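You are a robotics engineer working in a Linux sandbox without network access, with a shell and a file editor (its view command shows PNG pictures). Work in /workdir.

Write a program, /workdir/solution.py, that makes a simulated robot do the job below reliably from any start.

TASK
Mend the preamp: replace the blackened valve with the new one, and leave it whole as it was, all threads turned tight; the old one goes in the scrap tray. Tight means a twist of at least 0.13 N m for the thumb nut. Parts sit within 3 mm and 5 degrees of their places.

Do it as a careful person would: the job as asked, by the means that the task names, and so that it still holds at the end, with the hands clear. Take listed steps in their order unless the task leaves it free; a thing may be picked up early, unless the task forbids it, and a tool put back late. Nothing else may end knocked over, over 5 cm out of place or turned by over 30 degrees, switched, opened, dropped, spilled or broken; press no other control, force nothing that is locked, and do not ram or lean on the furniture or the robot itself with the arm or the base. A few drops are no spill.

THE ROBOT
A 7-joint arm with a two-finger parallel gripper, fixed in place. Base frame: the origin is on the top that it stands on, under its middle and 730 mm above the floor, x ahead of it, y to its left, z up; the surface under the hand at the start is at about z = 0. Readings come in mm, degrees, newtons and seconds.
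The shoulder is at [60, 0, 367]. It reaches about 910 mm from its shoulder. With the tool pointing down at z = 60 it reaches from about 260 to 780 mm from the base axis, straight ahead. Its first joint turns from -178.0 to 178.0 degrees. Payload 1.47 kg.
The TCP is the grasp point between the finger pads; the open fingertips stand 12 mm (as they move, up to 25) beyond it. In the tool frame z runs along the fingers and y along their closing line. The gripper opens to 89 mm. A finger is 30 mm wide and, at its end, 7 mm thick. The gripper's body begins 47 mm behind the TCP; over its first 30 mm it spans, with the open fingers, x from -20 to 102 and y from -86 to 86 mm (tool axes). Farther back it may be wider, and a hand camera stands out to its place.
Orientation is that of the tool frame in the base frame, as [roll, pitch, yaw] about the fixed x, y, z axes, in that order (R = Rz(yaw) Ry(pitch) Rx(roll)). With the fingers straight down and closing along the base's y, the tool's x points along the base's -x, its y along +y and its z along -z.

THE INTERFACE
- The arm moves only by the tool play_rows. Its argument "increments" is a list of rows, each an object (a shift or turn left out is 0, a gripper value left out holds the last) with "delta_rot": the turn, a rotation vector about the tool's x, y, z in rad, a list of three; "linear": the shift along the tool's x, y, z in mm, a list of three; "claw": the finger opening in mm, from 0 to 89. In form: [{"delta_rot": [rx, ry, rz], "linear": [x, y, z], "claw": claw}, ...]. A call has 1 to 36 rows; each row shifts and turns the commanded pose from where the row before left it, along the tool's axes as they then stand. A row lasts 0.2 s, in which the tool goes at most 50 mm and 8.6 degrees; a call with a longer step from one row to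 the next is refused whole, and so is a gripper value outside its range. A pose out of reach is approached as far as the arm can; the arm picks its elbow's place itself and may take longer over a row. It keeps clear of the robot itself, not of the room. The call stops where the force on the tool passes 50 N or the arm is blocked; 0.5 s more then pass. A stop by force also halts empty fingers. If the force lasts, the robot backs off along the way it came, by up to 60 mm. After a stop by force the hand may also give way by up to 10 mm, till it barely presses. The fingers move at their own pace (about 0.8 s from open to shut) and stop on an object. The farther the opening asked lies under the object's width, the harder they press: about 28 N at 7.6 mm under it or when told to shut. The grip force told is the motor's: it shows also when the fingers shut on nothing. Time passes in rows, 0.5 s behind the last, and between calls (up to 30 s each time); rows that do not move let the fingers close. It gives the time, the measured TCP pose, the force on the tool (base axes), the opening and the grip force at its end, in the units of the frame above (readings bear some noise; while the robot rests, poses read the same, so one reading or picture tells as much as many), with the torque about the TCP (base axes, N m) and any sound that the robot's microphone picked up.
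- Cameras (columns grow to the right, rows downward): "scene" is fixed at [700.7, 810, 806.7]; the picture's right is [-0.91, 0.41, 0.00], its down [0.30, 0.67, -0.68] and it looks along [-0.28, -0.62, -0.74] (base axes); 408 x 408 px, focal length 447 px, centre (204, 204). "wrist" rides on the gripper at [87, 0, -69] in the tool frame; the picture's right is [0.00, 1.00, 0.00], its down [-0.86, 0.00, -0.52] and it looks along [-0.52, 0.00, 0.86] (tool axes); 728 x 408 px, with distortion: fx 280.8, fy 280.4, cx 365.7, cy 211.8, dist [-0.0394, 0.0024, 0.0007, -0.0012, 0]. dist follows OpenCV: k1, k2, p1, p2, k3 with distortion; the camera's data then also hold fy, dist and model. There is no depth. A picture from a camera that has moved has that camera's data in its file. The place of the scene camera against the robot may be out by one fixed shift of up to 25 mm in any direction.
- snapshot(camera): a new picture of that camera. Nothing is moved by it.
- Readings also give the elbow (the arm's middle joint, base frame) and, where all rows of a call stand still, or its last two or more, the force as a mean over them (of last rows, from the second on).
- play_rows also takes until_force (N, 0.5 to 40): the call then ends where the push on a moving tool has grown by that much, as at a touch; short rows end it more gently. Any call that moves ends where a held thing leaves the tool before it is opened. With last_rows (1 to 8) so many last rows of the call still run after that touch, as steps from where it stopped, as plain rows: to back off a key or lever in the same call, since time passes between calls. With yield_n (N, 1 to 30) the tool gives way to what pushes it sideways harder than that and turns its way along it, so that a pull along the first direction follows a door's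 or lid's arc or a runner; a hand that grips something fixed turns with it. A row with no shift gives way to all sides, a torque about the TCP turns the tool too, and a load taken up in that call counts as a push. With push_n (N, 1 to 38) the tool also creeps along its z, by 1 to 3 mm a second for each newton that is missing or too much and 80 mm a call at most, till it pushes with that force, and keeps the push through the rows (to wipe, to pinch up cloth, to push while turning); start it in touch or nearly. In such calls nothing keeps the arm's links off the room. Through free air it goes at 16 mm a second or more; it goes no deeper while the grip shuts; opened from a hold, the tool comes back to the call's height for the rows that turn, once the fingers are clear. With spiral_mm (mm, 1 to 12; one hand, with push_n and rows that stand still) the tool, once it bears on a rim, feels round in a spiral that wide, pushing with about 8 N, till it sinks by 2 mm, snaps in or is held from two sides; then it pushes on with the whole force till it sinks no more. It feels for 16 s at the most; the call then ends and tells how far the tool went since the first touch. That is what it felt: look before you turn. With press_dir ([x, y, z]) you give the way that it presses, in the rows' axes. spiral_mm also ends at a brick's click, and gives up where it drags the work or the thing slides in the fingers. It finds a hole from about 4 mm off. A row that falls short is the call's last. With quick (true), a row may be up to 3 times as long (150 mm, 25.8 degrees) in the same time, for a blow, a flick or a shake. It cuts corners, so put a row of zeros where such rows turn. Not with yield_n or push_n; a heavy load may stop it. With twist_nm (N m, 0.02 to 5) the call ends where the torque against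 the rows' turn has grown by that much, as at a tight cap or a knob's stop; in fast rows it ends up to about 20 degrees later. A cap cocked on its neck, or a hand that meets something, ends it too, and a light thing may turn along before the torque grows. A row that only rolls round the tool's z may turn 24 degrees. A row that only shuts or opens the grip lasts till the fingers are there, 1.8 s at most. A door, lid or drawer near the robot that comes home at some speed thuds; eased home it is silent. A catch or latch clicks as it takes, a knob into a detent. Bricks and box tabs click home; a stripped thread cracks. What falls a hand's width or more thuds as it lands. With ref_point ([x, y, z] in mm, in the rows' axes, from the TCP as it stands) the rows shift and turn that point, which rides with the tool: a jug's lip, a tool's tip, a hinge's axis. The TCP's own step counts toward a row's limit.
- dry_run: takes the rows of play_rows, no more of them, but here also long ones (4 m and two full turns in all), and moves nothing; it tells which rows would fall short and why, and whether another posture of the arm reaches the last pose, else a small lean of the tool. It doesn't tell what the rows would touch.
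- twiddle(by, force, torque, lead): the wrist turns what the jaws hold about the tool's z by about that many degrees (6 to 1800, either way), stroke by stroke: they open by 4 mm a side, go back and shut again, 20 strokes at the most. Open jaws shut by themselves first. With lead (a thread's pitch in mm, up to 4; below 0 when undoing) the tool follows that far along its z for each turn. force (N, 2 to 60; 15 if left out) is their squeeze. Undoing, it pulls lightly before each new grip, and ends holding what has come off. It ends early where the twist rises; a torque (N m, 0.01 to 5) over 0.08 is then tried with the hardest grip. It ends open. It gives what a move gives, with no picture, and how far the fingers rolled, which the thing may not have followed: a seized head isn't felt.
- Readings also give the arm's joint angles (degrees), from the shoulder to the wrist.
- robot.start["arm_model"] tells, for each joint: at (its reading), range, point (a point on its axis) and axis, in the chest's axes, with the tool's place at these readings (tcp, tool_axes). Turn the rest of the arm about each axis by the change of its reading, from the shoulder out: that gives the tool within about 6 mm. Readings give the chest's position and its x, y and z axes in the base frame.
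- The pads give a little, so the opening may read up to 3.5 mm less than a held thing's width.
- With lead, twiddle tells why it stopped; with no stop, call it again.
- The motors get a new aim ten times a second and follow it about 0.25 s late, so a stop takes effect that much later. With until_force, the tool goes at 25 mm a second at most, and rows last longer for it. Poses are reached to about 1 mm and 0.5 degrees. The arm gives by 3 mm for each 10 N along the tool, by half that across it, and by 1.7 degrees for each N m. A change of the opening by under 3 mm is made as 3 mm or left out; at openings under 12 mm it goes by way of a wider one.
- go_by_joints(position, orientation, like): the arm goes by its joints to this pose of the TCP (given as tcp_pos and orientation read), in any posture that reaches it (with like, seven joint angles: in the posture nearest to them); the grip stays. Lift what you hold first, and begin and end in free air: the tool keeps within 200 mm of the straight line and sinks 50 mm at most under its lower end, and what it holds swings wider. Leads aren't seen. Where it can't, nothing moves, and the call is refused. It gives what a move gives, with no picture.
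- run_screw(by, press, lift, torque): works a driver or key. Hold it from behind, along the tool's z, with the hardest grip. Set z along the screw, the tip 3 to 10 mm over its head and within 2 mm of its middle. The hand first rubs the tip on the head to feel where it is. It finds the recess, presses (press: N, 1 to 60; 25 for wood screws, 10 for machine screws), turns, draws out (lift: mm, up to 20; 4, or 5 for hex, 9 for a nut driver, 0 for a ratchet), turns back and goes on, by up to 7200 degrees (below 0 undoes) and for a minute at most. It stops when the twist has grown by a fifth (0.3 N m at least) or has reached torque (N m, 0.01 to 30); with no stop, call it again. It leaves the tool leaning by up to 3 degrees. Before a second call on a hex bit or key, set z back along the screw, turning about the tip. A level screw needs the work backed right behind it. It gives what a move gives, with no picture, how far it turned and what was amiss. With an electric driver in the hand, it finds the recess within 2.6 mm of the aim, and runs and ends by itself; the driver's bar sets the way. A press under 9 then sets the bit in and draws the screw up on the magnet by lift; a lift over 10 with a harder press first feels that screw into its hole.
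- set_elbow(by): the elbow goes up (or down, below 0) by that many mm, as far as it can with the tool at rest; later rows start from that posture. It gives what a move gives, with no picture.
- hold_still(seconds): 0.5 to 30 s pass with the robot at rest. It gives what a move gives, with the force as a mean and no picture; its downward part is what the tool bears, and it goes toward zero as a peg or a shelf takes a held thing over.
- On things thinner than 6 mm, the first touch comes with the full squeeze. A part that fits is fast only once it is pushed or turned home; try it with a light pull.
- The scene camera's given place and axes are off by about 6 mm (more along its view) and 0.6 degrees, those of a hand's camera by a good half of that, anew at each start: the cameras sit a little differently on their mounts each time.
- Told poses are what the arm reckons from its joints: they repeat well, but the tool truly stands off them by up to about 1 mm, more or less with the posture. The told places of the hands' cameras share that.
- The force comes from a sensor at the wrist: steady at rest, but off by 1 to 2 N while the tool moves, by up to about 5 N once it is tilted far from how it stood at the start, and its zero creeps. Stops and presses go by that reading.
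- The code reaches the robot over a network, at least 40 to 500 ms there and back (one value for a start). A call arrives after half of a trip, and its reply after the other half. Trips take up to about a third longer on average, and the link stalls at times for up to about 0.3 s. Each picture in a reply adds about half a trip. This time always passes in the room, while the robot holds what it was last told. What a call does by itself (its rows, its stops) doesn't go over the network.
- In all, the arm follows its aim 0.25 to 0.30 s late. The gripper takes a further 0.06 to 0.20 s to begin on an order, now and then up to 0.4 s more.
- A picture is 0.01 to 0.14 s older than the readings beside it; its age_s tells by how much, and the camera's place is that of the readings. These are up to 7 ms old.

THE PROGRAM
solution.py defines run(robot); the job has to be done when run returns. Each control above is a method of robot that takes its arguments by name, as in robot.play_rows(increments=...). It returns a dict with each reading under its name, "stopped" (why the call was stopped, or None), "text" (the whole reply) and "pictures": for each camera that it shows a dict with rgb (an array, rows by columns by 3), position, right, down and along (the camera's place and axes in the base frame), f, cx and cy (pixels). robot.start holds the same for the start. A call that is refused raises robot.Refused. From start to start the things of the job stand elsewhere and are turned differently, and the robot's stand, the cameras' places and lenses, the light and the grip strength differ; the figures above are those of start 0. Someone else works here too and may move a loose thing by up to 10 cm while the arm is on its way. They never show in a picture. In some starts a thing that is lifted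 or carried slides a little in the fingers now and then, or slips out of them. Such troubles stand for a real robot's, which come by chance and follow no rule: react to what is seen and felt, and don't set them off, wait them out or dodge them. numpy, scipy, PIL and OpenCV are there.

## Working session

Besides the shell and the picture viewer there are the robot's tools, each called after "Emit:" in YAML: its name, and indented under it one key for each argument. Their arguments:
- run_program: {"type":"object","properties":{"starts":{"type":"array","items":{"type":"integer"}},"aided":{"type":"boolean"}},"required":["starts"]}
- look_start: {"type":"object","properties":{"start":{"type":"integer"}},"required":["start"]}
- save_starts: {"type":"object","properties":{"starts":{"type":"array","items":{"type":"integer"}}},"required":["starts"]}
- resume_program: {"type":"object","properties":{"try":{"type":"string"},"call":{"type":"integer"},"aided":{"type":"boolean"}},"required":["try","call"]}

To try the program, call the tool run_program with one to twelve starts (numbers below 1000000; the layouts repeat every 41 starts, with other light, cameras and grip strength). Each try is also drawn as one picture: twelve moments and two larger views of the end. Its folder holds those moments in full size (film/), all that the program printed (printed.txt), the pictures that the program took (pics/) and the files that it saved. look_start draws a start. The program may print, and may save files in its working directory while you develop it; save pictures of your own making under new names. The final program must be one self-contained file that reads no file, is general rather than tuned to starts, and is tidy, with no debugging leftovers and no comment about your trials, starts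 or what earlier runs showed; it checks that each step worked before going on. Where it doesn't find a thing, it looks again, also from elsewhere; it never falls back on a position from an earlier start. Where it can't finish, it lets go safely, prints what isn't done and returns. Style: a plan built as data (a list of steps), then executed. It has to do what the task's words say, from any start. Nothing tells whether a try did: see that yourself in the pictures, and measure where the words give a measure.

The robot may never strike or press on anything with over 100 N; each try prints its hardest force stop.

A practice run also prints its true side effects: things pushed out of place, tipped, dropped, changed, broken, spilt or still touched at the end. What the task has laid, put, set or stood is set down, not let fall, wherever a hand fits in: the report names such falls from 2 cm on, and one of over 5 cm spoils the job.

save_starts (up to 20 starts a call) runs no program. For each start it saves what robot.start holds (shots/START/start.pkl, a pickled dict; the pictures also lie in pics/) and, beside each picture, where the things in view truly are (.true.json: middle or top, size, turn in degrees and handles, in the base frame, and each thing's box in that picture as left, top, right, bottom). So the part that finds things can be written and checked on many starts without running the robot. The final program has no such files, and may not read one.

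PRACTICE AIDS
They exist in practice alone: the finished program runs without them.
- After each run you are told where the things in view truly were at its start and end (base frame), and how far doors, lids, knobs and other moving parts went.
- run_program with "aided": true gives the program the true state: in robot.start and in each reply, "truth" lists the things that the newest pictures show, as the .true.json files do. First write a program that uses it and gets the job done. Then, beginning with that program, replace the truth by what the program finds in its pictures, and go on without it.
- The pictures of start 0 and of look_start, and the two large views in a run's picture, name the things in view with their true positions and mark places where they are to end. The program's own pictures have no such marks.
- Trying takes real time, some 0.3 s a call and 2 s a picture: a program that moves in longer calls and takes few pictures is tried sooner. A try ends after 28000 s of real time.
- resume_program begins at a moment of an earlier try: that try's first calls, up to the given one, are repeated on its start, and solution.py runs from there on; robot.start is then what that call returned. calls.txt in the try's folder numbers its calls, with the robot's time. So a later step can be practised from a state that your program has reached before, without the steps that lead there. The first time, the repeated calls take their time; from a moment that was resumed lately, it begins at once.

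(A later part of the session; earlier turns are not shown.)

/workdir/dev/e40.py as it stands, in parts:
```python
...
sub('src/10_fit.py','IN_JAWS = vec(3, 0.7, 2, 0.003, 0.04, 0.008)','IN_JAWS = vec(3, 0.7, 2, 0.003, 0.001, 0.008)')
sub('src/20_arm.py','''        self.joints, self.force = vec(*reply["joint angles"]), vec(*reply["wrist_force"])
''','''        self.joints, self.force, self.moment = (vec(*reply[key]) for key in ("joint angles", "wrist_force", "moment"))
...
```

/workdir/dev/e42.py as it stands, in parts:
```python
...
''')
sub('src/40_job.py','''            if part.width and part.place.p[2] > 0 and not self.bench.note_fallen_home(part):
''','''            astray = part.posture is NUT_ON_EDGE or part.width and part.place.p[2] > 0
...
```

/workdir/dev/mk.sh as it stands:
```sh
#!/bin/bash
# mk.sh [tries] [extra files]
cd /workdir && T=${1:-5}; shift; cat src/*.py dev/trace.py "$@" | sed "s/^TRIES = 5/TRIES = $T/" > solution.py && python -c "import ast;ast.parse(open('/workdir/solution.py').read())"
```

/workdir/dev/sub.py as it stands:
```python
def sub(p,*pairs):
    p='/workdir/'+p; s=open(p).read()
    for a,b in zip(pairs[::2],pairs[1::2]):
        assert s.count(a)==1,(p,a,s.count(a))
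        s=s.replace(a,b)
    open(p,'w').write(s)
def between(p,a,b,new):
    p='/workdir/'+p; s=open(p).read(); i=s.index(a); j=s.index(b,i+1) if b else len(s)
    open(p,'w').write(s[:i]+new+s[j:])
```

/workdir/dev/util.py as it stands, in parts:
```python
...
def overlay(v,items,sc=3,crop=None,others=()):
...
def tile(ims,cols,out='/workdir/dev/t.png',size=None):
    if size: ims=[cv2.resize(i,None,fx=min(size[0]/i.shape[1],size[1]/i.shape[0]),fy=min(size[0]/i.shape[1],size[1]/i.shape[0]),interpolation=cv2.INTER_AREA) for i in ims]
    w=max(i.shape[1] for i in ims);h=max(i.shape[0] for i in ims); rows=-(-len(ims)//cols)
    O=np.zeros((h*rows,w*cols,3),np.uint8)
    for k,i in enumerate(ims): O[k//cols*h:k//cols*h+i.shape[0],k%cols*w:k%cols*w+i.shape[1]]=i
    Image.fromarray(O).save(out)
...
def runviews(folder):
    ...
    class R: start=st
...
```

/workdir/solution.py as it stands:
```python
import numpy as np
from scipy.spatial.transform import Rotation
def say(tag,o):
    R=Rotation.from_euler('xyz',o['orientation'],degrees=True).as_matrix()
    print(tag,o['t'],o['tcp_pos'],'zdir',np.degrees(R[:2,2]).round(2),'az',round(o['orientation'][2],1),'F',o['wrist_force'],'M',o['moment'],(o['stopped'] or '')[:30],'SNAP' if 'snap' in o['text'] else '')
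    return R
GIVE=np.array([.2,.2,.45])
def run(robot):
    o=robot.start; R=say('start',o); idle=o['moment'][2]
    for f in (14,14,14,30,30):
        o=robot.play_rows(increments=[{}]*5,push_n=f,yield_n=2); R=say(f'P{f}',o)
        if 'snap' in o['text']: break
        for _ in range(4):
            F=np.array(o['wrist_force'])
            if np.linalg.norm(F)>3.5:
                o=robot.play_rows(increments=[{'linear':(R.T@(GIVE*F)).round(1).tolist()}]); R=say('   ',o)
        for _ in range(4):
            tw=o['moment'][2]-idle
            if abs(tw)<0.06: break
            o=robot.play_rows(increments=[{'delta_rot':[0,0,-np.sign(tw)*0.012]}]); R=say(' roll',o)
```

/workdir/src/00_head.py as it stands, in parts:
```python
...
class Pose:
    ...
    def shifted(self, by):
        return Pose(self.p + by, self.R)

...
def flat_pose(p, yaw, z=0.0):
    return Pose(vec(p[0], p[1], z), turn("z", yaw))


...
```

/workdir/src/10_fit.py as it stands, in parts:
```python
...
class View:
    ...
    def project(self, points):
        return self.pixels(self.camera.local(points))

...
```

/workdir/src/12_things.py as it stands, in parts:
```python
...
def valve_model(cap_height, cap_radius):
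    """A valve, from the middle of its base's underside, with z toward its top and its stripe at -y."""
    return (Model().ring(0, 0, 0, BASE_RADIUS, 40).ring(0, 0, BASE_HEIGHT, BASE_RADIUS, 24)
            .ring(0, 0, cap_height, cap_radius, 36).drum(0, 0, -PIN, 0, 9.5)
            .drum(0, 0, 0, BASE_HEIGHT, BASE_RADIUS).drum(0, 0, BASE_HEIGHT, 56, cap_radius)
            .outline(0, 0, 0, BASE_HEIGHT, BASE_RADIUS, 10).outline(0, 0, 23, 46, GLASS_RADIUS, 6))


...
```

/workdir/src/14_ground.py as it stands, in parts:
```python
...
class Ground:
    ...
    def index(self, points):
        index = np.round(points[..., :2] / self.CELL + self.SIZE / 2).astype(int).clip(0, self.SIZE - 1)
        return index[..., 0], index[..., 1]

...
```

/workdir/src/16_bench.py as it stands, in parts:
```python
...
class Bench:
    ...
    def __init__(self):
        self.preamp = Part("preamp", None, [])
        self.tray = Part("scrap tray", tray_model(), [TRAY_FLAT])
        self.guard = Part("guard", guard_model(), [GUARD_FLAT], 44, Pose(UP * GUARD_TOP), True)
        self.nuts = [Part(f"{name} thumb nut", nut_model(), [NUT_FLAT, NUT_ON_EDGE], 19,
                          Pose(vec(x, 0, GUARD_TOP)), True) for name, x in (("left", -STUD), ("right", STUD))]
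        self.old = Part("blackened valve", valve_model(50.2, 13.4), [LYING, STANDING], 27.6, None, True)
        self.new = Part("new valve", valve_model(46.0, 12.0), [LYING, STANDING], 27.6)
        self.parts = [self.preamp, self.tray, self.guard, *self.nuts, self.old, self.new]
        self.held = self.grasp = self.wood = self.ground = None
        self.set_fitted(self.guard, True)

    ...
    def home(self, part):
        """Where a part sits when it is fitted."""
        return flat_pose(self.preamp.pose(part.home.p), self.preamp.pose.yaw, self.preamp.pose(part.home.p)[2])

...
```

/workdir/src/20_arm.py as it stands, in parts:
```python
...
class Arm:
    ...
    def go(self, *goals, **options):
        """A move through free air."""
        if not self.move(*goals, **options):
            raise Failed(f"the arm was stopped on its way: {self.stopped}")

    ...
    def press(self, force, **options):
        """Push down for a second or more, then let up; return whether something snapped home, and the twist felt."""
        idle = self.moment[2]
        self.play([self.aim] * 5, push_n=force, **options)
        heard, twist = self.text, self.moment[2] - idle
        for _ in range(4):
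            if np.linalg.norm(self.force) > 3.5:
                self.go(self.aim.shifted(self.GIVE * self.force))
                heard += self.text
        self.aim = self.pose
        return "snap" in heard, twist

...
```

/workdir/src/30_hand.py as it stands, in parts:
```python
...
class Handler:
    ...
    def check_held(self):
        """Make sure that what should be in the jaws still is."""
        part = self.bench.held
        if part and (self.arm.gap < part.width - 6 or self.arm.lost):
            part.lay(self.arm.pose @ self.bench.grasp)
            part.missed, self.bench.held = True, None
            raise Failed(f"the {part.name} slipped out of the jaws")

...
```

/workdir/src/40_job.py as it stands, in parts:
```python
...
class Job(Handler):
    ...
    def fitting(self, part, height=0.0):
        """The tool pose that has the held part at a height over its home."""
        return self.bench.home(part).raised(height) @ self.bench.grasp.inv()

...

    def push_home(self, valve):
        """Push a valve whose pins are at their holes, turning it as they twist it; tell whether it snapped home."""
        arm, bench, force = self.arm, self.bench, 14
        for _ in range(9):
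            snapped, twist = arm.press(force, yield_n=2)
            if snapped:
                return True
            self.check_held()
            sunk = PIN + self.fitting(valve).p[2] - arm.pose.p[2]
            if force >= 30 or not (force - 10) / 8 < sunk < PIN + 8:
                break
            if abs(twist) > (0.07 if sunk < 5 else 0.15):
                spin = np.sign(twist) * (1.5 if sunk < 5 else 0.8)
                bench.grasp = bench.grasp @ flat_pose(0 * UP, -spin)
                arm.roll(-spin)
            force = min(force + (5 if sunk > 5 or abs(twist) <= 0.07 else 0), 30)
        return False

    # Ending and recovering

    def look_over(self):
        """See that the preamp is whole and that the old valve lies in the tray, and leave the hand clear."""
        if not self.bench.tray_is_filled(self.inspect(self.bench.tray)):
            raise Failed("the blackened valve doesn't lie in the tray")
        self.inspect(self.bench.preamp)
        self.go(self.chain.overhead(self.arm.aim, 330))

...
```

```bash
cd /workdir/dev && cat > t1.py <<'E'
from util import *
V=runviews('/workdir/runs/041_start40')
m=valve_model(46,12); ims=[]
ns=sorted(V)
for n in (205,209,230,ns[ns.index(230)+1]):
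    v=V[n]; nx=V[ns[ns.index(n)+1]]; p=nx.parts['new valve']; print(n,p.p,p.R[:,2])
    uv=v.project(p(vec(0,0,25))[None])[0].astype(int)
    ims.append(overlay(v,[(m,p)],3,(max(uv[0]-110,0),max(uv[1]-80,0),uv[0]+110,uv[1]+80)))
tile(ims,2)
E
python t1.py; grep -n 'LYING\|def valve_model' -A6 ../src/12_things.py | head -70
```

```text
205 [443.25 127.43  15.25] [-0.51 -0.86 -0.03]
209 [447.01 125.75  15.5 ] [-0.64 -0.77 -0.03]
230 [443.64 132.11  15.04] [-0.51 -0.86 -0.02]
235 [443.38 131.56  15.45] [-0.5  -0.86 -0.04]
28:def valve_model(cap_height, cap_radius):
29-    """A valve, from the middle of its base's underside, with z toward its top and its stripe at -y."""
30-    return (Model().ring(0, 0, 0, BASE_RADIUS, 40).ring(0, 0, BASE_HEIGHT, BASE_RADIUS, 24)
31-            .ring(0, 0, cap_height, cap_radius, 36).drum(0, 0, -PIN, 0, 9.5)
32-            .drum(0, 0, 0, BASE_HEIGHT, BASE_RADIUS).drum(0, 0, BASE_HEIGHT, 56, cap_radius)
33-            .outline(0, 0, 0, BASE_HEIGHT, BASE_RADIUS, 10).outline(0, 0, 23, 46, GLASS_RADIUS, 6))
34-
--
212:LYING = Posture([(("brown",), 1.3, grid((4, 9.5, 15), (-9, 0, 9), 15)),
213-                 (("glass", "black"), 1, grid((28, 37, 46, 54), (-4, 4), 15)),
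214-                 (("brown",), -0.5, grid((-10, 30, 40), (-9, 9), 15)),
215-                 (BENCH, 1, border(50, 26, 8) + (25, 0, 0))],
216-                Pose(UP * 15, frame(vec(1, 0, -0.03), UP)), ROLLED_OVER)
217-
218-
```

View /workdir/dev/t.png

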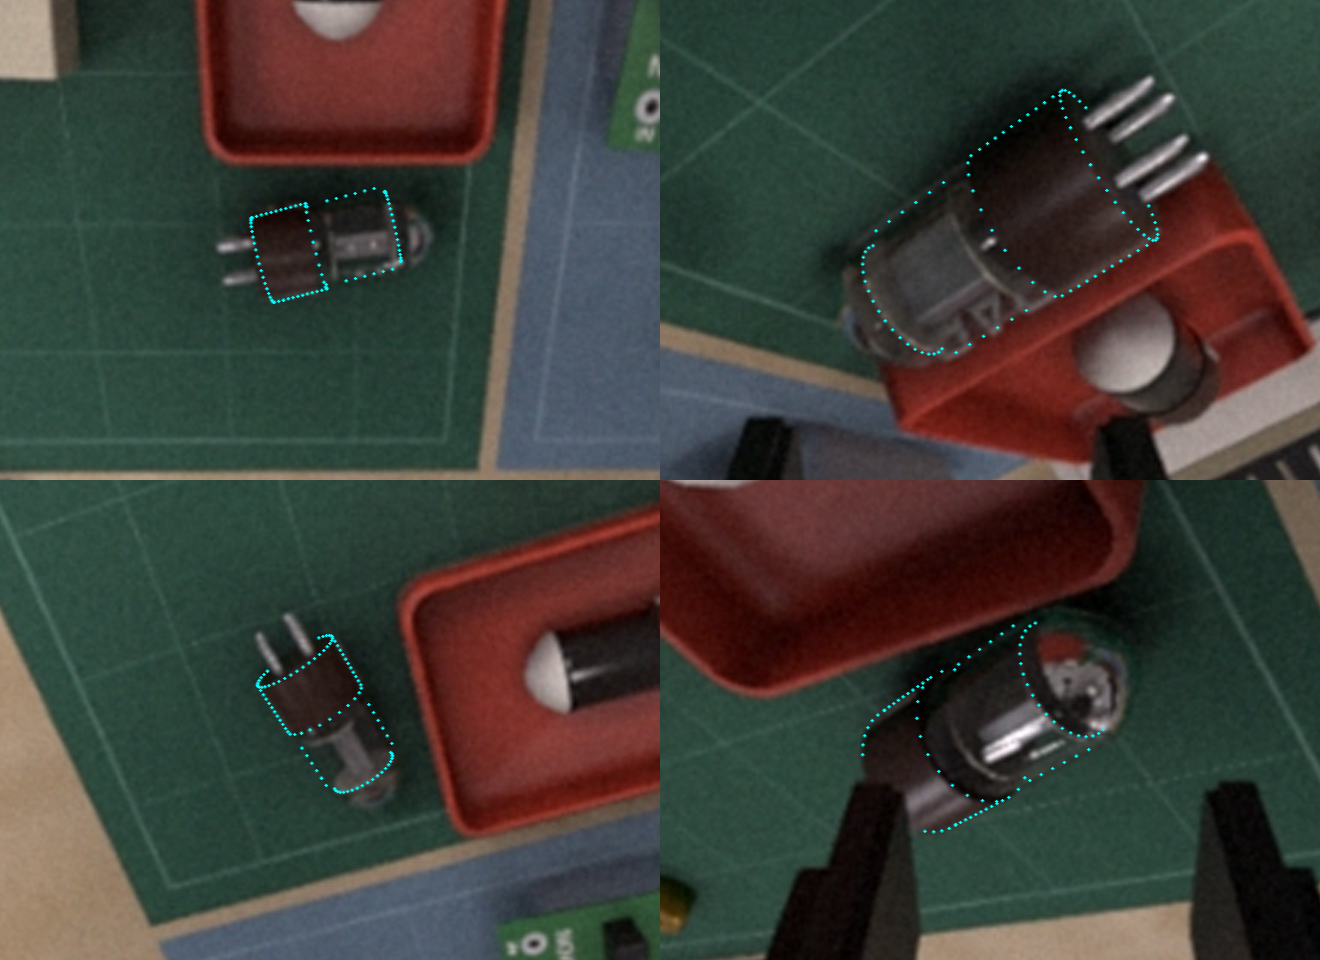

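```bash
cd /workdir && python - <<'E'
import sys; sys.path.insert(0,'dev')
from sub import sub,between
sub('src/20_arm.py','''return whether something snapped home, and the twist felt."""
        idle = self.moment[2]
''','''return whether something snapped home, and the torque felt."""
''','heard, twist = self.text, self.moment[2] - idle','heard, torque = self.text, self.moment[2]','return "snap" in heard, twist','return "snap" in heard, torque')
s=open('src/40_job.py').read()
a=s.index('    def push_home'); b=s.index('    # Ending and recovering')
s=s[:a]+'''    def push_home(self, valve):
        """Push a valve whose pins are at their holes, turning it as they twist it; tell whether it snapped home."""
        arm, bench = self.arm, self.bench
        forces, idle = [14, 22, 30, 30], arm.moment[2]
        for _ in range(9):
            snapped, torque = arm.press(forces[0], yield_n=2)
            if snapped:
                return True
            self.check_held()
            pins, twist = (arm.pose @ bench.grasp)(-UP * PIN / 2), torque - idle
            sunk = PIN + self.fitting(valve).p[2] - arm.pose.p[2]
            if not (forces[0] - 10) / 8 < sunk < PIN + 8:
                break
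            if abs(twist) > 0.07:
                spin = 1.5 * np.sign(twist) if sunk < 5 else np.clip(4 * twist, -1, 1)
                bench.grasp = bench.grasp @ flat_pose(0 * UP, -spin)
            if abs(twist) <= (0.07 if sunk < 5 else 0.12):
                forces.pop(0)
            if not forces:
                break
            self.go(self.fitting(valve).shifted(pins - bench.home(valve)(-UP * PIN / 2)))
        return False

'''+s[b:]
open('src/40_job.py','w').write(s)
E
cat dev/drop.py; dev/mk.sh
```

```text
# ---- development: open the jaws at a random moment of some carries, to practise recoveries
_D={'count':{}}; _hold0=Handler.hold; _call0=Arm.call; _note0=Arm.note; _check0=Handler.check_held
def _hold(s,part,pose):
    if 'rng' not in _D:
        _D['rng']=r=np.random.default_rng(int(s.arm.robot.start['pictures']['scene']['rgb'].sum())+DROPSEED)
        keys=[(n,w) for n in ('left thumb nut','right thumb nut','guard','new valve') for w in (0,1)]+[('blackened valve',0)]
        keys=[k for k in keys if DROPONLY in k[0]]
        _D['due']={keys[i] for i in r.choice(len(keys),min(DROPS,len(keys)),replace=False)}
    import sys; f=sys._getframe(1); names=[]
    while f: names.append(f.f_code.co_name); f=f.f_back
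    back=int(any(n in names for n in ('fit_nut','fit_guard','fit_new_valve')) and 'stand_up' not in names)
    key=(part.name,back); _D['at']=None
    if key in _D['due'] and 'recover' not in names:
        _D['due'].discard(key); _D['at']=_D['t']+_D['rng'].uniform(0.5,22 if back else 10); _D['key']=key; _D['job']=s
    return _hold0(s,part,pose)
def _note(s,reply): _D['t']=reply['t']; _note0(s,reply)
def _check(s):
    if _D.get('at') and _D['t']>_D['at'] and s.bench.held:
        _D['at']=None; h=s.bench.held; w=s.arm.pose@s.bench.grasp
        print('DROP',_D['key'],np.round(s.bench.home(h).local(w.p)).tolist()); L('   DROP',_D['key']); s.arm.grip(s.arm.gap+14); s.arm.grip(0)
    _check0(s)
Handler.hold=_hold; Arm.note=_note; Handler.check_held=_check
DROPS,DROPSEED,DROPONLY=3,0,''
```

```bash
cd /workdir && sed -i "s/^DROPS,DROPSEED,DROPONLY=.*/DROPS,DROPSEED,DROPONLY=2,1,'nut'/" dev/drop.py && dev/mk.sh 5 dev/drop.py
```

```text
(no output)
```

Emit:
run_program:
  starts: [42,60,63,65,69,70,71,74,81,62,67,46]

```text
start 42: the program ran to its end; ended at 838 s after 534 calls; force stops 0; side effects: none; picture: runs/044_start42/film.png
truly, at the start (base frame, mm): valve preamp middle [451.0, 250.0, 58.0], turned -146.0 degrees; valve guard middle [441.0, 265.0, 100.0], turned -146.0 degrees; valve middle [466.0, 281.0, 61.0], turned -146.0 degrees; valve middle [572.0, 70.0, 15.0], turned -62.0 degrees; thumb nut middle [510.0, 310.0, 112.0], turned -146.0 degrees; thumb nut middle [373.0, 219.0, 112.0], turned -146.0 degrees; blackened valve middle [416.0, 248.0, 61.0], turned -146.0 degrees; scrap tray top [495.0, -35.0, 4.0], turned -135.0 degrees; noise module middle [424.0, -109.0, 26.0], turned -138.0 degrees; scrap tray middle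 [495.0, -35.0, 13.0], turned -135.0 degrees; modular synth leaflet middle [406.0, -420.0, 133.0], turned -135.0 degrees; modular synth case middle [245.0, -175.0, 22.0], turned -135.0 degrees; preamp leaflet middle [719.0, -93.0, 133.0], turned -134.0 degrees
truly, at the end (base frame, mm): valve preamp middle [451.0, 250.0, 58.0], turned -146.0 degrees; valve guard middle [442.0, 265.0, 100.0], turned -146.0 degrees; valve middle [466.0, 281.0, 61.0], turned -146.0 degrees; valve middle [416.0, 249.0, 61.0], turned -146.0 degrees; thumb nut middle [510.0, 310.0, 112.0], turned 172.0 degrees; thumb nut middle [373.0, 220.0, 112.0], turned -1.0 degrees; blackened valve middle [505.0, -37.0, 19.0], turned 38.0 degrees; scrap tray top [495.0, -35.0, 4.0], turned -135.0 degrees; valve block middle [716.0, 225.0, 10.0], turned -135.0 degrees; scrap tray middle [495.0, -35.0, 13.0], turned -135.0 degrees
DROP ('left thumb nut', 0) [0.0, -1.0, 35.0]
Trying to take off the left thumb nut: the left thumb nut slipped out of the jaws.
DROP ('right thumb nut', 0) [-0.0, -0.0, 48.0]
Trying to take off the right thumb nut: the right thumb nut slipped out of the jaws.
The preamp is mended.

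start 60: the program ran to its end; ended at 908 s after 543 calls; force stops 0; side effects: none; picture: runs/044_start60/film.png
truly, at the start (base frame, mm): valve preamp middle [391.0, 214.0, 58.0], turned -111.0 degrees; valve guard middle [374.0, 221.0, 100.0], turned -111.0 degrees; valve middle [385.0, 249.0, 61.0], turned -111.0 degrees; valve middle [642.0, 349.0, 15.0], turned 127.0 degrees; thumb nut middle [404.0, 297.0, 112.0], turned -111.0 degrees; thumb nut middle [345.0, 144.0, 112.0], turned -111.0 degrees; blackened valve middle [364.0, 193.0, 61.0], turned -111.0 degrees; scrap tray top [529.0, 123.0, 4.0], turned -48.0 degrees; noise module middle [424.0, -38.0, 26.0], turned -138.0 degrees; modular synth leaflet middle [406.0, -349.0, 133.0], turned -135.0 degrees; modular synth case middle [245.0, -104.0, 22.0], turned -135.0 degrees; preamp leaflet middle [730.0, 24.0, 133.0], turned -133.0 degrees; scrap tray middle [529.0, 123.0, 13.0], turned -48.0 degrees
truly, at the end (base frame, mm): valve preamp middle [391.0, 214.0, 58.0], turned -111.0 degrees; valve guard middle [374.0, 221.0, 100.0], turned -111.0 degrees; valve middle [385.0, 249.0, 61.0], turned -111.0 degrees; valve middle [363.0, 193.0, 61.0], turned -111.0 degrees; thumb nut middle [404.0, 297.0, 112.0], turned -72.0 degrees; thumb nut middle [344.0, 144.0, 112.0], turned -64.0 degrees; blackened valve middle [508.0, 135.0, 19.0], turned -48.0 degrees; scrap tray top [529.0, 123.0, 4.0], turned -48.0 degrees; scrap tray middle [529.0, 123.0, 13.0], turned -48.0 degrees; noise module middle [424.0, -38.0, 26.0], turned -138.0 degrees
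DROP ('left thumb nut', 0) [-109.0, 7.0, 47.0]
Trying to take off the left thumb nut: the left thumb nut slipped out of the jaws.
DROP ('right thumb nut', 0) [-0.0, -0.0, 35.0]
Trying to take off the right thumb nut: the right thumb nut slipped out of the jaws.
The preamp is mended.

start 63: the program ran to its end; ended at 1089 s after 583 calls; force stops 0; side effects: none; picture: runs/044_start63/film.png
truly, at the start (base frame, mm): valve preamp middle [511.0, 333.0, 58.0], turned -118.0 degrees; valve guard middle [495.0, 341.0, 100.0], turned -118.0 degrees; valve middle [509.0, 368.0, 61.0], turned -118.0 degrees; valve middle [724.0, 422.0, 15.0], turned 34.0 degrees; thumb nut middle [534.0, 414.0, 112.0], turned -118.0 degrees; thumb nut middle [457.0, 268.0, 112.0], turned -118.0 degrees; blackened valve middle [481.0, 314.0, 61.0], turned -118.0 degrees; scrap tray top [530.0, 71.0, 4.0], turned -135.0 degrees; scrap tray middle [530.0, 71.0, 13.0], turned -135.0 degrees; noise module middle [460.0, -3.0, 26.0], turned -138.0 degrees; modular synth case middle [281.0, -68.0, 22.0], turned -135.0 degrees
truly, at the end (base frame, mm): valve preamp middle [505.0, 328.0, 58.0], turned -118.0 degrees; valve guard middle [490.0, 338.0, 100.0], turned -118.0 degrees; valve middle [503.0, 363.0, 61.0], turned -118.0 degrees; valve middle [475.0, 310.0, 61.0], turned -118.0 degrees; thumb nut middle [528.0, 409.0, 112.0], turned -90.0 degrees; thumb nut middle [451.0, 264.0, 112.0], turned 19.0 degrees; blackened valve middle [533.0, 67.0, 19.0], turned 37.0 degrees; scrap tray top [530.0, 71.0, 4.0], turned -135.0 degrees; valve block middle [751.0, 331.0, 10.0], turned -135.0 degrees; scrap tray middle [530.0, 71.0, 13.0], turned -135.0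 degrees
DROP ('right thumb nut', 0) [106.0, 28.0, -60.0]
Trying to take off the right thumb nut: the right thumb nut slipped out of the jaws.
Trying to fit the new valve: the new valve isn't where it was.
DROP ('right thumb nut', 1) [-0.0, -0.0, 12.0]
Trying to screw on the right thumb nut: the right thumb nut doesn't sit well in the jaws.
Trying to screw on the right thumb nut: the arm was stopped on its way: stopped in row 3: the held thing left the tool; the commanded pose is now the measured one.
Trying to screw on the right thumb nut: the right thumb nut slipped out of the jaws.
The preamp is mended.

start 65: the program ran to its end; ended at 683 s after 406 calls; force stops 0; side effects: none; picture: runs/044_start65/film.png
truly, at the start (base frame, mm): valve preamp middle [605.0, 379.0, 58.0], turned -92.0 degrees; valve guard middle [587.0, 380.0, 100.0], turned -92.0 degrees; valve middle [589.0, 410.0, 61.0], turned -92.0 degrees; valve middle [687.0, 121.0, 15.0], turned -16.0 degrees; thumb nut middle [591.0, 462.0, 112.0], turned -92.0 degrees; thumb nut middle [584.0, 298.0, 112.0], turned -92.0 degrees; blackened valve middle [586.0, 350.0, 61.0], turned -92.0 degrees; scrap tray top [477.0, 100.0, 4.0], turned 76.0 degrees; scrap tray middle [477.0, 100.0, 13.0], turned 76.0 degrees; noise module middle [460.0, -73.0, 26.0], turned -138.0 degrees; preamp leaflet middle [754.0, -49.0, 133.0], turned -131.0 degrees; modular synth case middle [281.0, -139.0, 22.0], turned -135.0 degrees
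truly, at the end (base frame, mm): valve preamp middle [605.0, 379.0, 58.0], turned -92.0 degrees; valve guard middle [588.0, 380.0, 100.0], turned -92.0 degrees; valve middle [586.0, 350.0, 61.0], turned -92.0 degrees; thumb nut middle [754.0, 458.0, 10.0], turned -6.0 degrees; thumb nut middle [540.0, 198.0, 7.0], turned 70.0 degrees; blackened valve middle [486.0, 95.0, 19.0], turned -121.0 degrees; scrap tray top [477.0, 100.0, 4.0], turned 76.0 degrees; scrap tray middle [477.0, 100.0, 13.0], turned 76.0 degrees; noise module middle [460.0, -73.0, 26.0], turned -138.0 degrees
DROP ('left thumb nut', 0) [51.0, -103.0, -61.0]
Trying to take off the left thumb nut: the left thumb nut slipped out of the jaws.
DROP ('left thumb nut', 1) [2.0, 0.0, 8.0]
Trying to screw on the left thumb nut: the left thumb nut doesn't sit well in the jaws.
Trying to screw on the left thumb nut: the left thumb nut slipped out of the jaws.
Trying to screw on the left thumb nut: the left thumb nut doesn't lie as it did.
Trying to screw on the left thumb nut: the left thumb nut lies out of reach.
Trying to screw on the left thumb nut: the left thumb nut lies out of reach.
Not done: screw on the left thumb nut; screw on the right thumb nut; slide the preamp back; look the work over.

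start 69: the program ran to its end; ended at 1083 s after 588 calls; force stops 0; side effects: none; picture: runs/044_start69/film.png
truly, at the start (base frame, mm): valve preamp middle [464.0, 401.0, 58.0], turned -157.0 degrees; valve guard middle [457.0, 418.0, 100.0], turned -157.0 degrees; valve middle [485.0, 430.0, 61.0], turned -157.0 degrees; valve middle [824.0, 314.0, 15.0], turned -169.0 degrees; thumb nut middle [533.0, 450.0, 112.0], turned -157.0 degrees; thumb nut middle [381.0, 386.0, 112.0], turned -157.0 degrees; blackened valve middle [429.0, 406.0, 61.0], turned -157.0 degrees; scrap tray top [639.0, 164.0, 4.0], turned 120.0 degrees; scrap tray middle [639.0, 164.0, 13.0], turned 120.0 degrees; valve block middle [715.0, 296.0, 10.0], turned -135.0 degrees; noise module middle [424.0, -38.0, 26.0], turned -138.0 degrees; preamp leaflet middle [735.0, -14.0, 133.0], turned -135.0 degrees
truly, at the end (base frame, mm): valve preamp middle [463.0, 401.0, 58.0], turned -157.0 degrees; valve guard middle [457.0, 419.0, 100.0], turned -157.0 degrees; valve middle [484.0, 430.0, 61.0], turned -157.0 degrees; valve middle [429.0, 406.0, 61.0], turned -157.0 degrees; thumb nut middle [532.0, 450.0, 112.0], turned 102.0 degrees; thumb nut middle [381.0, 386.0, 112.0], turned -56.0 degrees; blackened valve middle [639.0, 164.0, 19.0], turned 132.0 degrees; scrap tray top [639.0, 164.0, 4.0], turned 120.0 degrees; valve block middle [699.0, 280.0, 10.0], turned -138.0 degrees; scrap tray middle [639.0, 164.0, 13.0], turned 120.0 degrees
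Trying to take off the left thumb nut: the left thumb nut slipped out of the jaws.
DROP ('right thumb nut', 0) [78.0, 36.0, 47.0]
Trying to take off the right thumb nut: the right thumb nut slipped out of the jaws.
Trying to fit the new valve: the new valve slipped out of the jaws.
Trying to fit the new valve: the jaws missed the new valve.
DROP ('left thumb nut', 1) [-0.0, 0.0, 47.0]
Trying to screw on the left thumb nut: the left thumb nut slipped out of the jaws.
The preamp is mended.

start 70: the program ran to its end; ended at 1153 s after 570 calls; force stops 0; side effects: none; picture: runs/044_start70/film.png
truly, at the start (base frame, mm): valve preamp middle [557.0, 337.0, 58.0], turned -125.0 degrees; valve guard middle [543.0, 347.0, 100.0], turned -125.0 degrees; valve middle [560.0, 372.0, 61.0], turned -125.0 degrees; valve middle [760.0, 306.0, 15.0], turned -169.0 degrees; thumb nut middle [590.0, 415.0, 112.0], turned -125.0 degrees; thumb nut middle [496.0, 280.0, 112.0], turned -125.0 degrees; blackened valve middle [525.0, 323.0, 61.0], turned -125.0 degrees; scrap tray top [601.0, 142.0, 4.0], turned -135.0 degrees
truly, at the end (base frame, mm): valve preamp middle [557.0, 337.0, 58.0], turned -125.0 degrees; valve guard middle [542.0, 348.0, 100.0], turned -125.0 degrees; valve middle [560.0, 372.0, 61.0], turned -125.0 degrees; valve middle [525.0, 323.0, 61.0], turned -125.0 degrees; thumb nut middle [590.0, 415.0, 112.0], turned -45.0 degrees; thumb nut middle [495.0, 280.0, 112.0], turned 68.0 degrees; blackened valve middle [599.0, 141.0, 19.0], turned 36.0 degrees; scrap tray top [601.0, 142.0, 4.0], turned -135.0 degrees; scrap tray middle [601.0, 142.0, 13.0], turned -135.0 degrees; noise module middle [530.0, 68.0, 26.0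], turned -138.0 degrees; valve block middle [821.0, 402.0, 10.0], turned -135.0 degrees; preamp leaflet middle [836.0, 101.0, 133.0], turned -134.0 degrees
DROP ('left thumb nut', 0) [17.0, -114.0, 47.0]
Trying to take off the left thumb nut: the left thumb nut slipped out of the jaws.
Trying to put the guard back: the guard slipped out of the jaws.
DROP ('right thumb nut', 1) [12.0, -90.0, 47.0]
Trying to screw on the right thumb nut: the right thumb nut slipped out of the jaws.
The preamp is mended.

start 71: the program ran to its end; ended at 1244 s after 656 calls; force stops 0; side effects: none; picture: runs/044_start71/film.png
truly, at the start (base frame, mm): valve preamp middle [421.0, 170.0, 58.0], turned -155.0 degrees; valve guard middle [413.0, 186.0, 100.0], turned -155.0 degrees; valve middle [440.0, 199.0, 61.0], turned -155.0 degrees; valve middle [846.0, 188.0, 15.0], turned 92.0 degrees; thumb nut middle [487.0, 221.0, 112.0], turned -155.0 degrees; thumb nut middle [339.0, 152.0, 112.0], turned -155.0 degrees; blackened valve middle [386.0, 174.0, 61.0], turned -155.0 degrees; scrap tray top [635.0, 127.0, 4.0], turned 121.0 degrees; scrap tray middle [635.0, 127.0, 13.0], turned 121.0 degrees; valve block middle [716.0, 225.0, 10.0], turned -135.0 degrees
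truly, at the end (base frame, mm): valve preamp middle [420.0, 170.0, 58.0], turned -155.0 degrees; valve guard middle [413.0, 187.0, 100.0], turned -155.0 degrees; valve middle [440.0, 199.0, 61.0], turned -155.0 degrees; valve middle [386.0, 174.0, 61.0], turned -155.0 degrees; thumb nut middle [487.0, 221.0, 112.0], turned 87.0 degrees; thumb nut middle [338.0, 152.0, 112.0], turned 23.0 degrees; blackened valve middle [621.0, 115.0, 19.0], turned 154.0 degrees; scrap tray top [635.0, 127.0, 4.0], turned 121.0 degrees; scrap tray middle [635.0, 127.0, 13.0], turned 121.0 degrees; noise module middle [424.0, -109.0, 26.0], turned -138.0 degrees; valve block middle [716.0, 225.0, 10.0], turned -135.0 degrees
DROP ('right thumb nut', 0) [1.0, -0.0, 35.0]
Trying to take off the right thumb nut: the right thumb nut slipped out of the jaws.
DROP ('right thumb nut', 1) [-2.0, -1.0, 9.0]
Trying to screw on the right thumb nut: the right thumb nut doesn't sit well in the jaws.
Trying to screw on the right thumb nut: the right thumb nut slipped out of the jaws.
Trying to screw on the right thumb nut: the jaws missed the right thumb nut.
Trying to screw on the right thumb nut: the jaws missed the right thumb nut.
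The preamp is mended.

start 74: the program ran to its end; ended at 951 s after 566 calls; force stops 0; side effects: none; picture: runs/044_start74/film.png
truly, at the start (base frame, mm): valve preamp middle [652.0, 194.0, 58.0], turned 176.0 degrees; valve guard middle [653.0, 212.0, 100.0], turned 176.0 degrees; valve middle [683.0, 210.0, 61.0], turned 176.0 degrees; valve middle [688.0, 384.0, 15.0], turned 26.0 degrees; thumb nut middle [735.0, 207.0, 112.0], turned 176.0 degrees; thumb nut middle [572.0, 218.0, 112.0], turned 176.0 degrees; blackened valve middle [623.0, 214.0, 61.0], turned 176.0 degrees; scrap tray top [566.0, 36.0, 4.0], turned -135.0 degrees; noise module middle [495.0, -38.0, 26.0], turned -138.0 degrees; scrap tray middle [566.0, 36.0, 13.0], turned -135.0 degrees; modular synth case middle [316.0, -104.0, 22.0], turned -135.0 degrees; preamp leaflet middle [794.0, -18.0, 133.0], turned -133.0 degrees
truly, at the end (base frame, mm): valve preamp middle [652.0, 194.0, 58.0], turned 176.0 degrees; valve guard middle [654.0, 213.0, 100.0], turned 176.0 degrees; valve middle [683.0, 210.0, 61.0], turned 176.0 degrees; valve middle [624.0, 214.0, 62.0], turned 176.0 degrees; thumb nut middle [735.0, 207.0, 112.0], turned 138.0 degrees; thumb nut middle [585.0, 220.0, 116.0], turned -93.0 degrees; blackened valve middle [568.0, 35.0, 19.0], turned 55.0 degrees; scrap tray top [566.0, 36.0, 4.0], turned -135.0 degrees; scrap tray middle [566.0, 36.0, 13.0], turned -135.0 degrees; valve block middle [786.0, 296.0, 10.0], turned -135.0 degrees; preamp leaflet middle [794.0, -18.0, 133.0], turned -133.0 degrees; noise module middle [495.0, -38.0, 26.0], turned -138.0 degrees
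Trying to take off the left thumb nut: the left thumb nut slipped out of the jaws.
DROP ('right thumb nut', 0) [85.0, 8.0, -60.0]
Trying to take off the right thumb nut: the right thumb nut slipped out of the jaws.
DROP ('right thumb nut', 1) [-2.0, 0.0, 12.0]
Trying to screw on the right thumb nut: the right thumb nut slipped out of the jaws.
Trying to screw on the right thumb nut: the right thumb nut doesn't lie as it did.
Trying to screw on the right thumb nut: the right thumb nut isn't where it was.
Trying to screw on the right thumb nut: the right thumb nut doesn't lie as it did.
Trying to screw on the right thumb nut: the right thumb nut isn't where it was.
Not done: screw on the right thumb nut; slide the preamp back; look the work over.

start 81: the program ran to its end; ended at 1244 s after 694 calls; force stops 0; side effects: none; picture: runs/044_start81/film.png
truly, at the start (base frame, mm): valve preamp middle [636.0, 150.0, 58.0], turned -138.0 degrees; valve guard middle [624.0, 164.0, 100.0], turned -138.0 degrees; valve middle [647.0, 184.0, 61.0], turned -138.0 degrees; valve middle [431.0, 109.0, 15.0], turned -53.0 degrees; thumb nut middle [685.0, 218.0, 112.0], turned -138.0 degrees; thumb nut middle [563.0, 109.0, 112.0], turned -138.0 degrees; blackened valve middle [602.0, 143.0, 61.0], turned -138.0 degrees; scrap tray top [495.0, 36.0, 4.0], turned -135.0 degrees
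truly, at the end (base frame, mm): valve preamp middle [636.0, 150.0, 58.0], turned -138.0 degrees; valve guard middle [625.0, 163.0, 100.0], turned -138.0 degrees; valve middle [647.0, 184.0, 61.0], turned -138.0 degrees; valve middle [602.0, 144.0, 61.0], turned -138.0 degrees; thumb nut middle [685.0, 218.0, 112.0], turned 14.0 degrees; thumb nut middle [563.0, 109.0, 112.0], turned 38.0 degrees; blackened valve middle [492.0, 27.0, 19.0], turned 40.0 degrees; scrap tray top [496.0, 35.0, 4.0], turned -135.0 degrees; preamp leaflet middle [739.0, -11.0, 133.0], turned -134.0 degrees; valve block middle [715.0, 296.0, 10.0], turned -135.0 degrees; scrap tray middle [496.0, 35.0, 13.0], turned -135.0 degrees; noise module middle [424.0, -38.0, 26.0], turned -138.0 degrees
Trying to calibrate the hand camera: the pictures of the preamp don't agree.
Trying to calibrate the hand camera: the pictures of the preamp don't agree.
Trying to calibrate the hand camera: the pictures of the preamp don't agree.
Trying to calibrate the hand camera: the pictures of the preamp don't agree.
DROP ('right thumb nut', 0) [-0.0, -0.0, 35.0]
Trying to take off the right thumb nut: the right thumb nut slipped out of the jaws.
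Trying to fit the new valve: the new valve lies out of reach.
DROP ('left thumb nut', 1) [-4.0, -114.0, -61.0]
Trying to screw on the left thumb nut: the left thumb nut slipped out of the jaws.
The preamp is mended.

start 62: the program ran to its end; ended at 951 s after 525 calls; force stops 0; side effects: none; picture: runs/044_start62/film.png
truly, at the start (base frame, mm): valve preamp middle [148.0, 610.0, 58.0], turned -47.0 degrees; valve guard middle [135.0, 597.0, 100.0], turned -47.0 degrees; valve middle [115.0, 619.0, 61.0], turned -47.0 degrees; valve middle [362.0, 343.0, 15.0], turned -5.0 degrees; thumb nut middle [79.0, 657.0, 112.0], turned -47.0 degrees; thumb nut middle [191.0, 537.0, 112.0], turned -47.0 degrees; blackened valve middle [155.0, 575.0, 61.0], turned -47.0 degrees; scrap tray top [211.0, 391.0, 4.0], turned -15.0 degrees; scrap tray middle [211.0, 391.0, 13.0], turned -15.0 degrees
truly, at the end (base frame, mm): valve preamp middle [148.0, 609.0, 58.0], turned -47.0 degrees; valve guard middle [135.0, 596.0, 100.0], turned -47.0 degrees; valve middle [114.0, 619.0, 61.0], turned -47.0 degrees; valve middle [155.0, 575.0, 61.0], turned -47.0 degrees; thumb nut middle [79.0, 657.0, 112.0], turned 12.0 degrees; thumb nut middle [190.0, 536.0, 112.0], turned 150.0 degrees; blackened valve middle [213.0, 394.0, 19.0], turned 156.0 degrees; scrap tray top [211.0, 391.0, 4.0], turned -15.0 degrees; valve block middle [347.0, 665.0, 10.0], turned -90.0 degrees; scrap tray middle [211.0, 391.0, 13.0], turned -15.0 degrees; preamp leaflet middle [506.0, 502.0, 133.0], turned -87.0 degrees
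DROP ('left thumb nut', 0) [67.0, -98.0, -61.0]
Trying to take off the left thumb nut: the left thumb nut slipped out of the jaws.
DROP ('left thumb nut', 1) [-1.0, 0.0, 5.0]
The preamp is mended.

start 67: the program ran to its end; ended at 992 s after 508 calls; force stops 0; side effects: none; picture: runs/044_start67/film.png
truly, at the start (base frame, mm): valve preamp middle [437.0, 270.0, 58.0], turned -120.0 degrees; valve guard middle [422.0, 279.0, 100.0], turned -120.0 degrees; valve middle [437.0, 305.0, 61.0], turned -120.0 degrees; valve middle [625.0, 414.0, 15.0], turned -9.0 degrees; thumb nut middle [463.0, 350.0, 112.0], turned -120.0 degrees; thumb nut middle [380.0, 208.0, 112.0], turned -120.0 degrees; blackened valve middle [407.0, 253.0, 61.0], turned -120.0 degrees; scrap tray top [561.0, 149.0, 4.0], turned -36.0 degrees; noise module middle [354.0, -38.0, 26.0], turned -138.0 degrees; preamp leaflet middle [663.0, -2.0, 133.0], turned -132.0 degrees; modular synth leaflet middle [335.0, -349.0, 133.0], turned -135.0 degrees; scrap tray middle [561.0, 149.0, 13.0], turned -36.0 degrees; modular synth case middle [175.0, -104.0, 22.0], turned -135.0 degrees
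truly, at the end (base frame, mm): valve preamp middle [437.0, 270.0, 58.0], turned -120.0 degrees; valve guard middle [421.0, 280.0, 100.0], turned -120.0 degrees; valve middle [436.0, 305.0, 61.0], turned -120.0 degrees; valve middle [406.0, 253.0, 61.0], turned -120.0 degrees; thumb nut middle [463.0, 350.0, 112.0], turned -39.0 degrees; thumb nut middle [380.0, 208.0, 112.0], turned 69.0 degrees; blackened valve middle [561.0, 147.0, 19.0], turned 124.0 degrees; scrap tray top [561.0, 149.0, 4.0], turned -36.0 degrees; scrap tray middle [561.0, 149.0, 13.0], turned -36.0 degrees; valve block middle [645.0, 296.0, 10.0], turned -135.0 degrees; preamp leaflet middle [663.0, -2.0, 133.0], turned -132.0 degrees; noise module middle [354.0, -38.0, 26.0], turned -138.0 degrees
DROP ('left thumb nut', 0) [-0.0, 1.0, 35.0]
Trying to take off the left thumb nut: the left thumb nut slipped out of the jaws.
DROP ('right thumb nut', 0) [85.0, 88.0, -61.0]
Trying to take off the right thumb nut: the right thumb nut slipped out of the jaws.
The preamp is mended.

start 46: the program ran to its end; ended at 1027 s after 607 calls; force stops 0; side effects: none; picture: runs/044_start46/film.png
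truly, at the start (base frame, mm): valve preamp middle [612.0, 388.0, 58.0], turned -111.0 degrees; valve guard middle [595.0, 395.0, 100.0], turned -111.0 degrees; valve middle [605.0, 423.0, 61.0], turned -111.0 degrees; valve middle [750.0, 200.0, 15.0], turned -69.0 degrees; thumb nut middle [623.0, 471.0, 112.0], turned -111.0 degrees; thumb nut middle [566.0, 318.0, 112.0], turned -111.0 degrees; blackened valve middle [584.0, 367.0, 61.0], turned -111.0 degrees; scrap tray top [632.0, 142.0, 4.0], turned 33.0 degrees; scrap tray middle [632.0, 142.0, 13.0], turned 33.0 degrees; noise module middle [530.0, -3.0, 26.0], turned -138.0 degrees; modular synth case middle [351.0, -68.0, 22.0], turned -135.0 degrees
truly, at the end (base frame, mm): valve preamp middle [603.0, 386.0, 58.0], turned -110.0 degrees; valve guard middle [585.0, 392.0, 100.0], turned -110.0 degrees; valve middle [597.0, 420.0, 61.0], turned -110.0 degrees; valve middle [576.0, 364.0, 61.0], turned -110.0 degrees; thumb nut middle [614.0, 469.0, 112.0], turned -114.0 degrees; thumb nut middle [559.0, 315.0, 112.0], turned 106.0 degrees; blackened valve middle [629.0, 141.0, 19.0], turned 26.0 degrees; scrap tray top [632.0, 142.0, 4.0], turned 33.0 degrees; valve block middle [822.0, 331.0, 10.0], turned -135.0 degrees; scrap tray middle [632.0, 142.0, 13.0], turned 33.0 degrees
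DROP ('right thumb nut', 0) [110.0, -0.0, -60.0]
Trying to take off the right thumb nut: the right thumb nut slipped out of the jaws.
DROP ('right thumb nut', 1) [3.0, 0.0, 13.0]
Trying to screw on the right thumb nut: the arm was stopped on its way: stopped in row 1: the held thing left the tool; the commanded pose is now the measured one.
Trying to screw on the right thumb nut: the right thumb nut slipped out of the jaws.
The preamp is mended.
```

```bash
cd /workdir && dev/push 044 | cut -c1-210; grep -v '^#' runs/044_start81/trace.txt | sed -n '1,/take off the left/p' | cut -c1-150 | head -70
```

```text
044_start42 | s1.7 P14:7.2(M2,a0.1) P22:11.7(M-2,a0.1)*
044_start46 | s1.1 P14:7.0(M18,a0.0) P14:7.6(M1,a0.3) P22:12.4(M1,a0.3)*
044_start60 | s1.4 P14:5.8(M16,a0.5) P14:7.6(M6,a0.8) P22:12.2(M6,a0.8)*
044_start62 | s1.2 P14:6.4(M-12,a-0.2) P22:11.8(M-24,a-0.1)*
044_start63 | s1.4 P14:7.1(M0,a-0.1) P22:12.2(M-12,a0.1)*
044_start65 | s1.1 P14:3.7(M-11,a-0.3) P14:7.2(M0,a-1.3) P22:12.0(M-1,a-1.3)*
044_start67 | s1.2 P14:5.7(M12,a0.5) P22:12.0(M11,a0.6)*
044_start69 | s1.2 P14:5.7(M12,a0.2) P14:7.4(M2,a0.5) P22:11.8(M1,a0.6)*
044_start70 | s1.2 P14:7.0(M-2,a-0.3) P22:8.3(M-12,a0.3) P30:8.8(M3,a-0.1) P30:12.9(M16,a-0.5)*
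044_start71 | s1.3 P14:5.7(M21,a0.4) P14:7.4(M13,a0.5) P22:11.7(M9,a0.5)*
044_start74 | s1.9 P14:6.5(M7,a-0.3) P22:7.3(M2,a-0.4) P30:8.0(M-2,a-0.6) P30:8.6(M-22,a-0.3) P30:12.4(M12,a-0.9) *12.4
044_start81 | s1.4 P14:6.8(M10,a0.4) P22:12.3(M-1,a0.5)*
== find the things on the bench 1
   search [(0.78, [634, 160]), (0.62, [654, 175]), (0.57, [659, 93]), (0.54, [714, 142]), (0.53, [634, 86])]
   seen preamp True [633.65 159.63   0.  ] -137.50 
   search [(0.88, [504, 30]), (0.74, [500, 14]), (0.73, [474, 30]), (0.72, [522, 13]), (0.72, [478, 56])]
   seen scrap tray True [504.06  29.98   0.  ] -135.50 
   search [(0.85, [451, 124]), (0.62, [47, 839]), (0.6, [16, 844]), (0.58, [-33, 792]), (0.57, [39, 803])]
   seen new valve True [451.25 123.73  15.  ] -124.50 
== calibrate the hand camera 5
   search [(0.69, [626, 164]), (0.57, [640, 176]), (0.52, [604, 141]), (0.5, [715, 93]), (0.44, [703, 178])]
   seen preamp True [626.29 164.26   0.  ] -140.00 
   fit 514 match 0.35 moved [-0.98  0.    0.  ] [-0.    0.    1.84]
   fit 514 match 0.49 moved [-1.27  0.07  0.  ] [-0.    0.   -1.33]
   fit 514 match 0.24 moved [-0.43 -0.79  0.  ] [-0.   -0.    0.55]
   fit 514 match 0.23 moved [-1.83  0.67  0.  ] [-0.   -0.   -0.73]
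   fit 514 match 0.44 moved [ 0.88 -2.77  0.  ] [0.   0.   2.14]
   fit 514 match 0.32 moved [0.51 1.31 0.  ] [-0.    0.    1.75]
   fit 514 match 0.25 moved [-2.06 -0.96  0.  ] [ 0.  -0.   1.4]
   fit 514 match 0.23 moved [-1.32  0.67  0.  ] [-0.   -0.    0.52]
   fit 514 match 0.22 moved [-1.32 -0.14  0.  ] [-0.    0.    0.98]
   fit 514 match 0.35 moved [ 0.81 -2.31  0.  ] [ 0.    0.   -1.36]
   fit 514 match 0.23 moved [ 0.23 -1.23  0.  ] [-0.   -0.    1.68]
   fit 514 match 0.33 moved [1.18 1.41 0.  ] [-0.    0.   -1.06]
   fit 514 match 0.24 moved [1.77 0.13 0.  ] [-0.   -0.    1.13]
   fit 514 match 0.28 moved [-2.03  0.04  0.  ] [-0.    0.   -1.18]
   fit 514 match 0.19 moved [-0.55 -0.9   0.  ] [-0.   -0.    0.79]
   fit 514 match 0.24 moved [0.24 2.28 0.  ] [ 0.   -0.   -0.21]
   fit 514 match 0.32 moved [ 3.13 -0.51  0.  ] [-0.    0.    1.97]
   fit 514 match 0.19 moved [-1.67  0.65  0.  ] [ 0.   -0.   -0.49]
   fit 514 match 0.37 moved [-0.26 -3.01  0.  ] [ 0.   -0.    2.18]
   fit 514 match 0.23 moved [-0.54  2.14  0.  ] [-0.    0.    0.51]
   fit 514 match 0.23 moved [0.14 1.45 0.  ] [-0.   -0.    0.52]
   fit 514 match 0.32 moved [ 2.68 -1.08  0.  ] [ 0.    0.   -1.28]
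   fit 514 match 0.21 moved [2.04 0.08 0.  ] [-0.   -0.    1.64]
   fit 514 match 0.20 moved [-1.64  0.06  0.  ] [ 0. -0.  1.]
   fit 514 match 0.18 moved [-0.8   0.11  0.  ] [ 0.  -0.   0.8]
   fit 514 match 0.25 moved [ 0.03 -2.13  0.  ] [ 0.    0.   -0.44]
   fit 514 match 0.22 moved [-0.93 -1.49  0.  ] [-0.   -0.    1.33]
   FAILED the pictures of the preamp don't agree
   best(1) 514 match 0.38 moved [ 3.53 -0.63 -0.81] [-0.02 -0.03 -0.25]
   search [(0.78, [634, 160]), (0.63, [655, 176]), (0.57, [660, 93]), (0.54, [713, 142]), (0.53, [632, 79])]
   best(45) 514 match 0.46 moved [-1.95  2.57  7.26] [0.36 0.18 0.25]
   best(45) 514 match 0.32 moved [-4.86  2.5   2.97] [0.09 0.12 4.97]
   best(45) 514 match 0.32 moved [-3.67  2.48  0.92] [-0.01  0.02 -0.79]
   best(45) 514 match 0.30 moved [ 0.4  -7.92  0.56] [-0.06  0.03 -6.61]
   best(45) 514 match 0.33 moved [-1.35  6.17  0.74] [ 0.09  0.06 -0.16]
   seen preamp False
   best(1) 90 match 0.79 moved [-1.62 -1.13  0.  ] [-0.   -0.    1.05]
   search [(0.89, [504, 30]), (0.74, [500, 13]), (0.73, [473, 31]), (0.72, [478, 56]), (0.7, [533, 2])]
   best(45) 90 match 0.79 moved [-1.62 -1.13  0.  ] [-0.   -0.    1.05]
   seen scrap tray True [502.44  28.85   0.  ] -134.45 
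   best(1) 100 match 0.65 moved [-0.08 -1.05  0.11] [-4.4   0.33  0.  ]
   search [(0.84, [452, 125]), (0.61, [37, 840]), (0.61, [-33, 789]), (0.59, [74, 903]), (0.58, [617, 155])]
   search [(0.85, [674, 138]), (0.84, [658, 166]), (0.84, [640, 146]), (0.83, [608, 131]), (0.8, [678, 208])]
   best(45) 100 match 0.68 moved [-0.27 -2.56  0.09] [-4.7   0.32  0.16]
   best(15) 100 match 0.32 moved [-10.36  -0.87  -0.  ] [-0. -0.  0.]
   best(15) 100 match 0.36 moved [-6.35 -6.42 -0.05] [0. 0. 0.]
   best(45) 100 match 0.65 moved [ 3.65 10.65 -0.04] [ 0.89  0.03 -0.  ]
   best(45) 100 match 0.50 moved [ 8.94  3.04 -0.07] [ 0.79 -0.03  0.18]
   best(45) 100 match 0.57 moved [-5.7  -5.61 -0.09] [-8.05 -0.07  0.18]
   seen new valve True [451.33 122.21  15.09] -131.64 
   search [(0.75, [624, 164]), (0.61, [609, 150]), (0.61, [640, 172]), (0.52, [704, 84]), (0.5, [640, 98])]
   seen preamp True [623.67 164.47   0.  ] -137.00 
   fit 514 match 0.60 moved [ 0.56 -0.02  0.  ] [ 0.    0.   -0.48]
   fit 514 match 0.28 moved [ 1.07 -0.02  0.  ] [-0.    0.   -1.92]
   fit 514 match 0.41 moved [0.59 0.04 0.  ] [0.   0.   2.92]
   fit 514 match 0.42 moved [-2.22  3.06  0.  ] [ 0.    0.   -0.18]
   fit 514 match 0.34 moved [ 2.17 -1.29  0.  ] [ 0.  -0.  -0.7]
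   fit 514 match 0.39 moved [1.58 1.18 0.  ] [-0.    0.   -0.27]
   fit 514 match 0.42 moved [-1.21 -1.46  0.  ] [ 0.    0.   -0.48]
   fit 514 match 0.25 moved [-0.09  1.07  0.  ] [-0.   -0.   -1.26]
```

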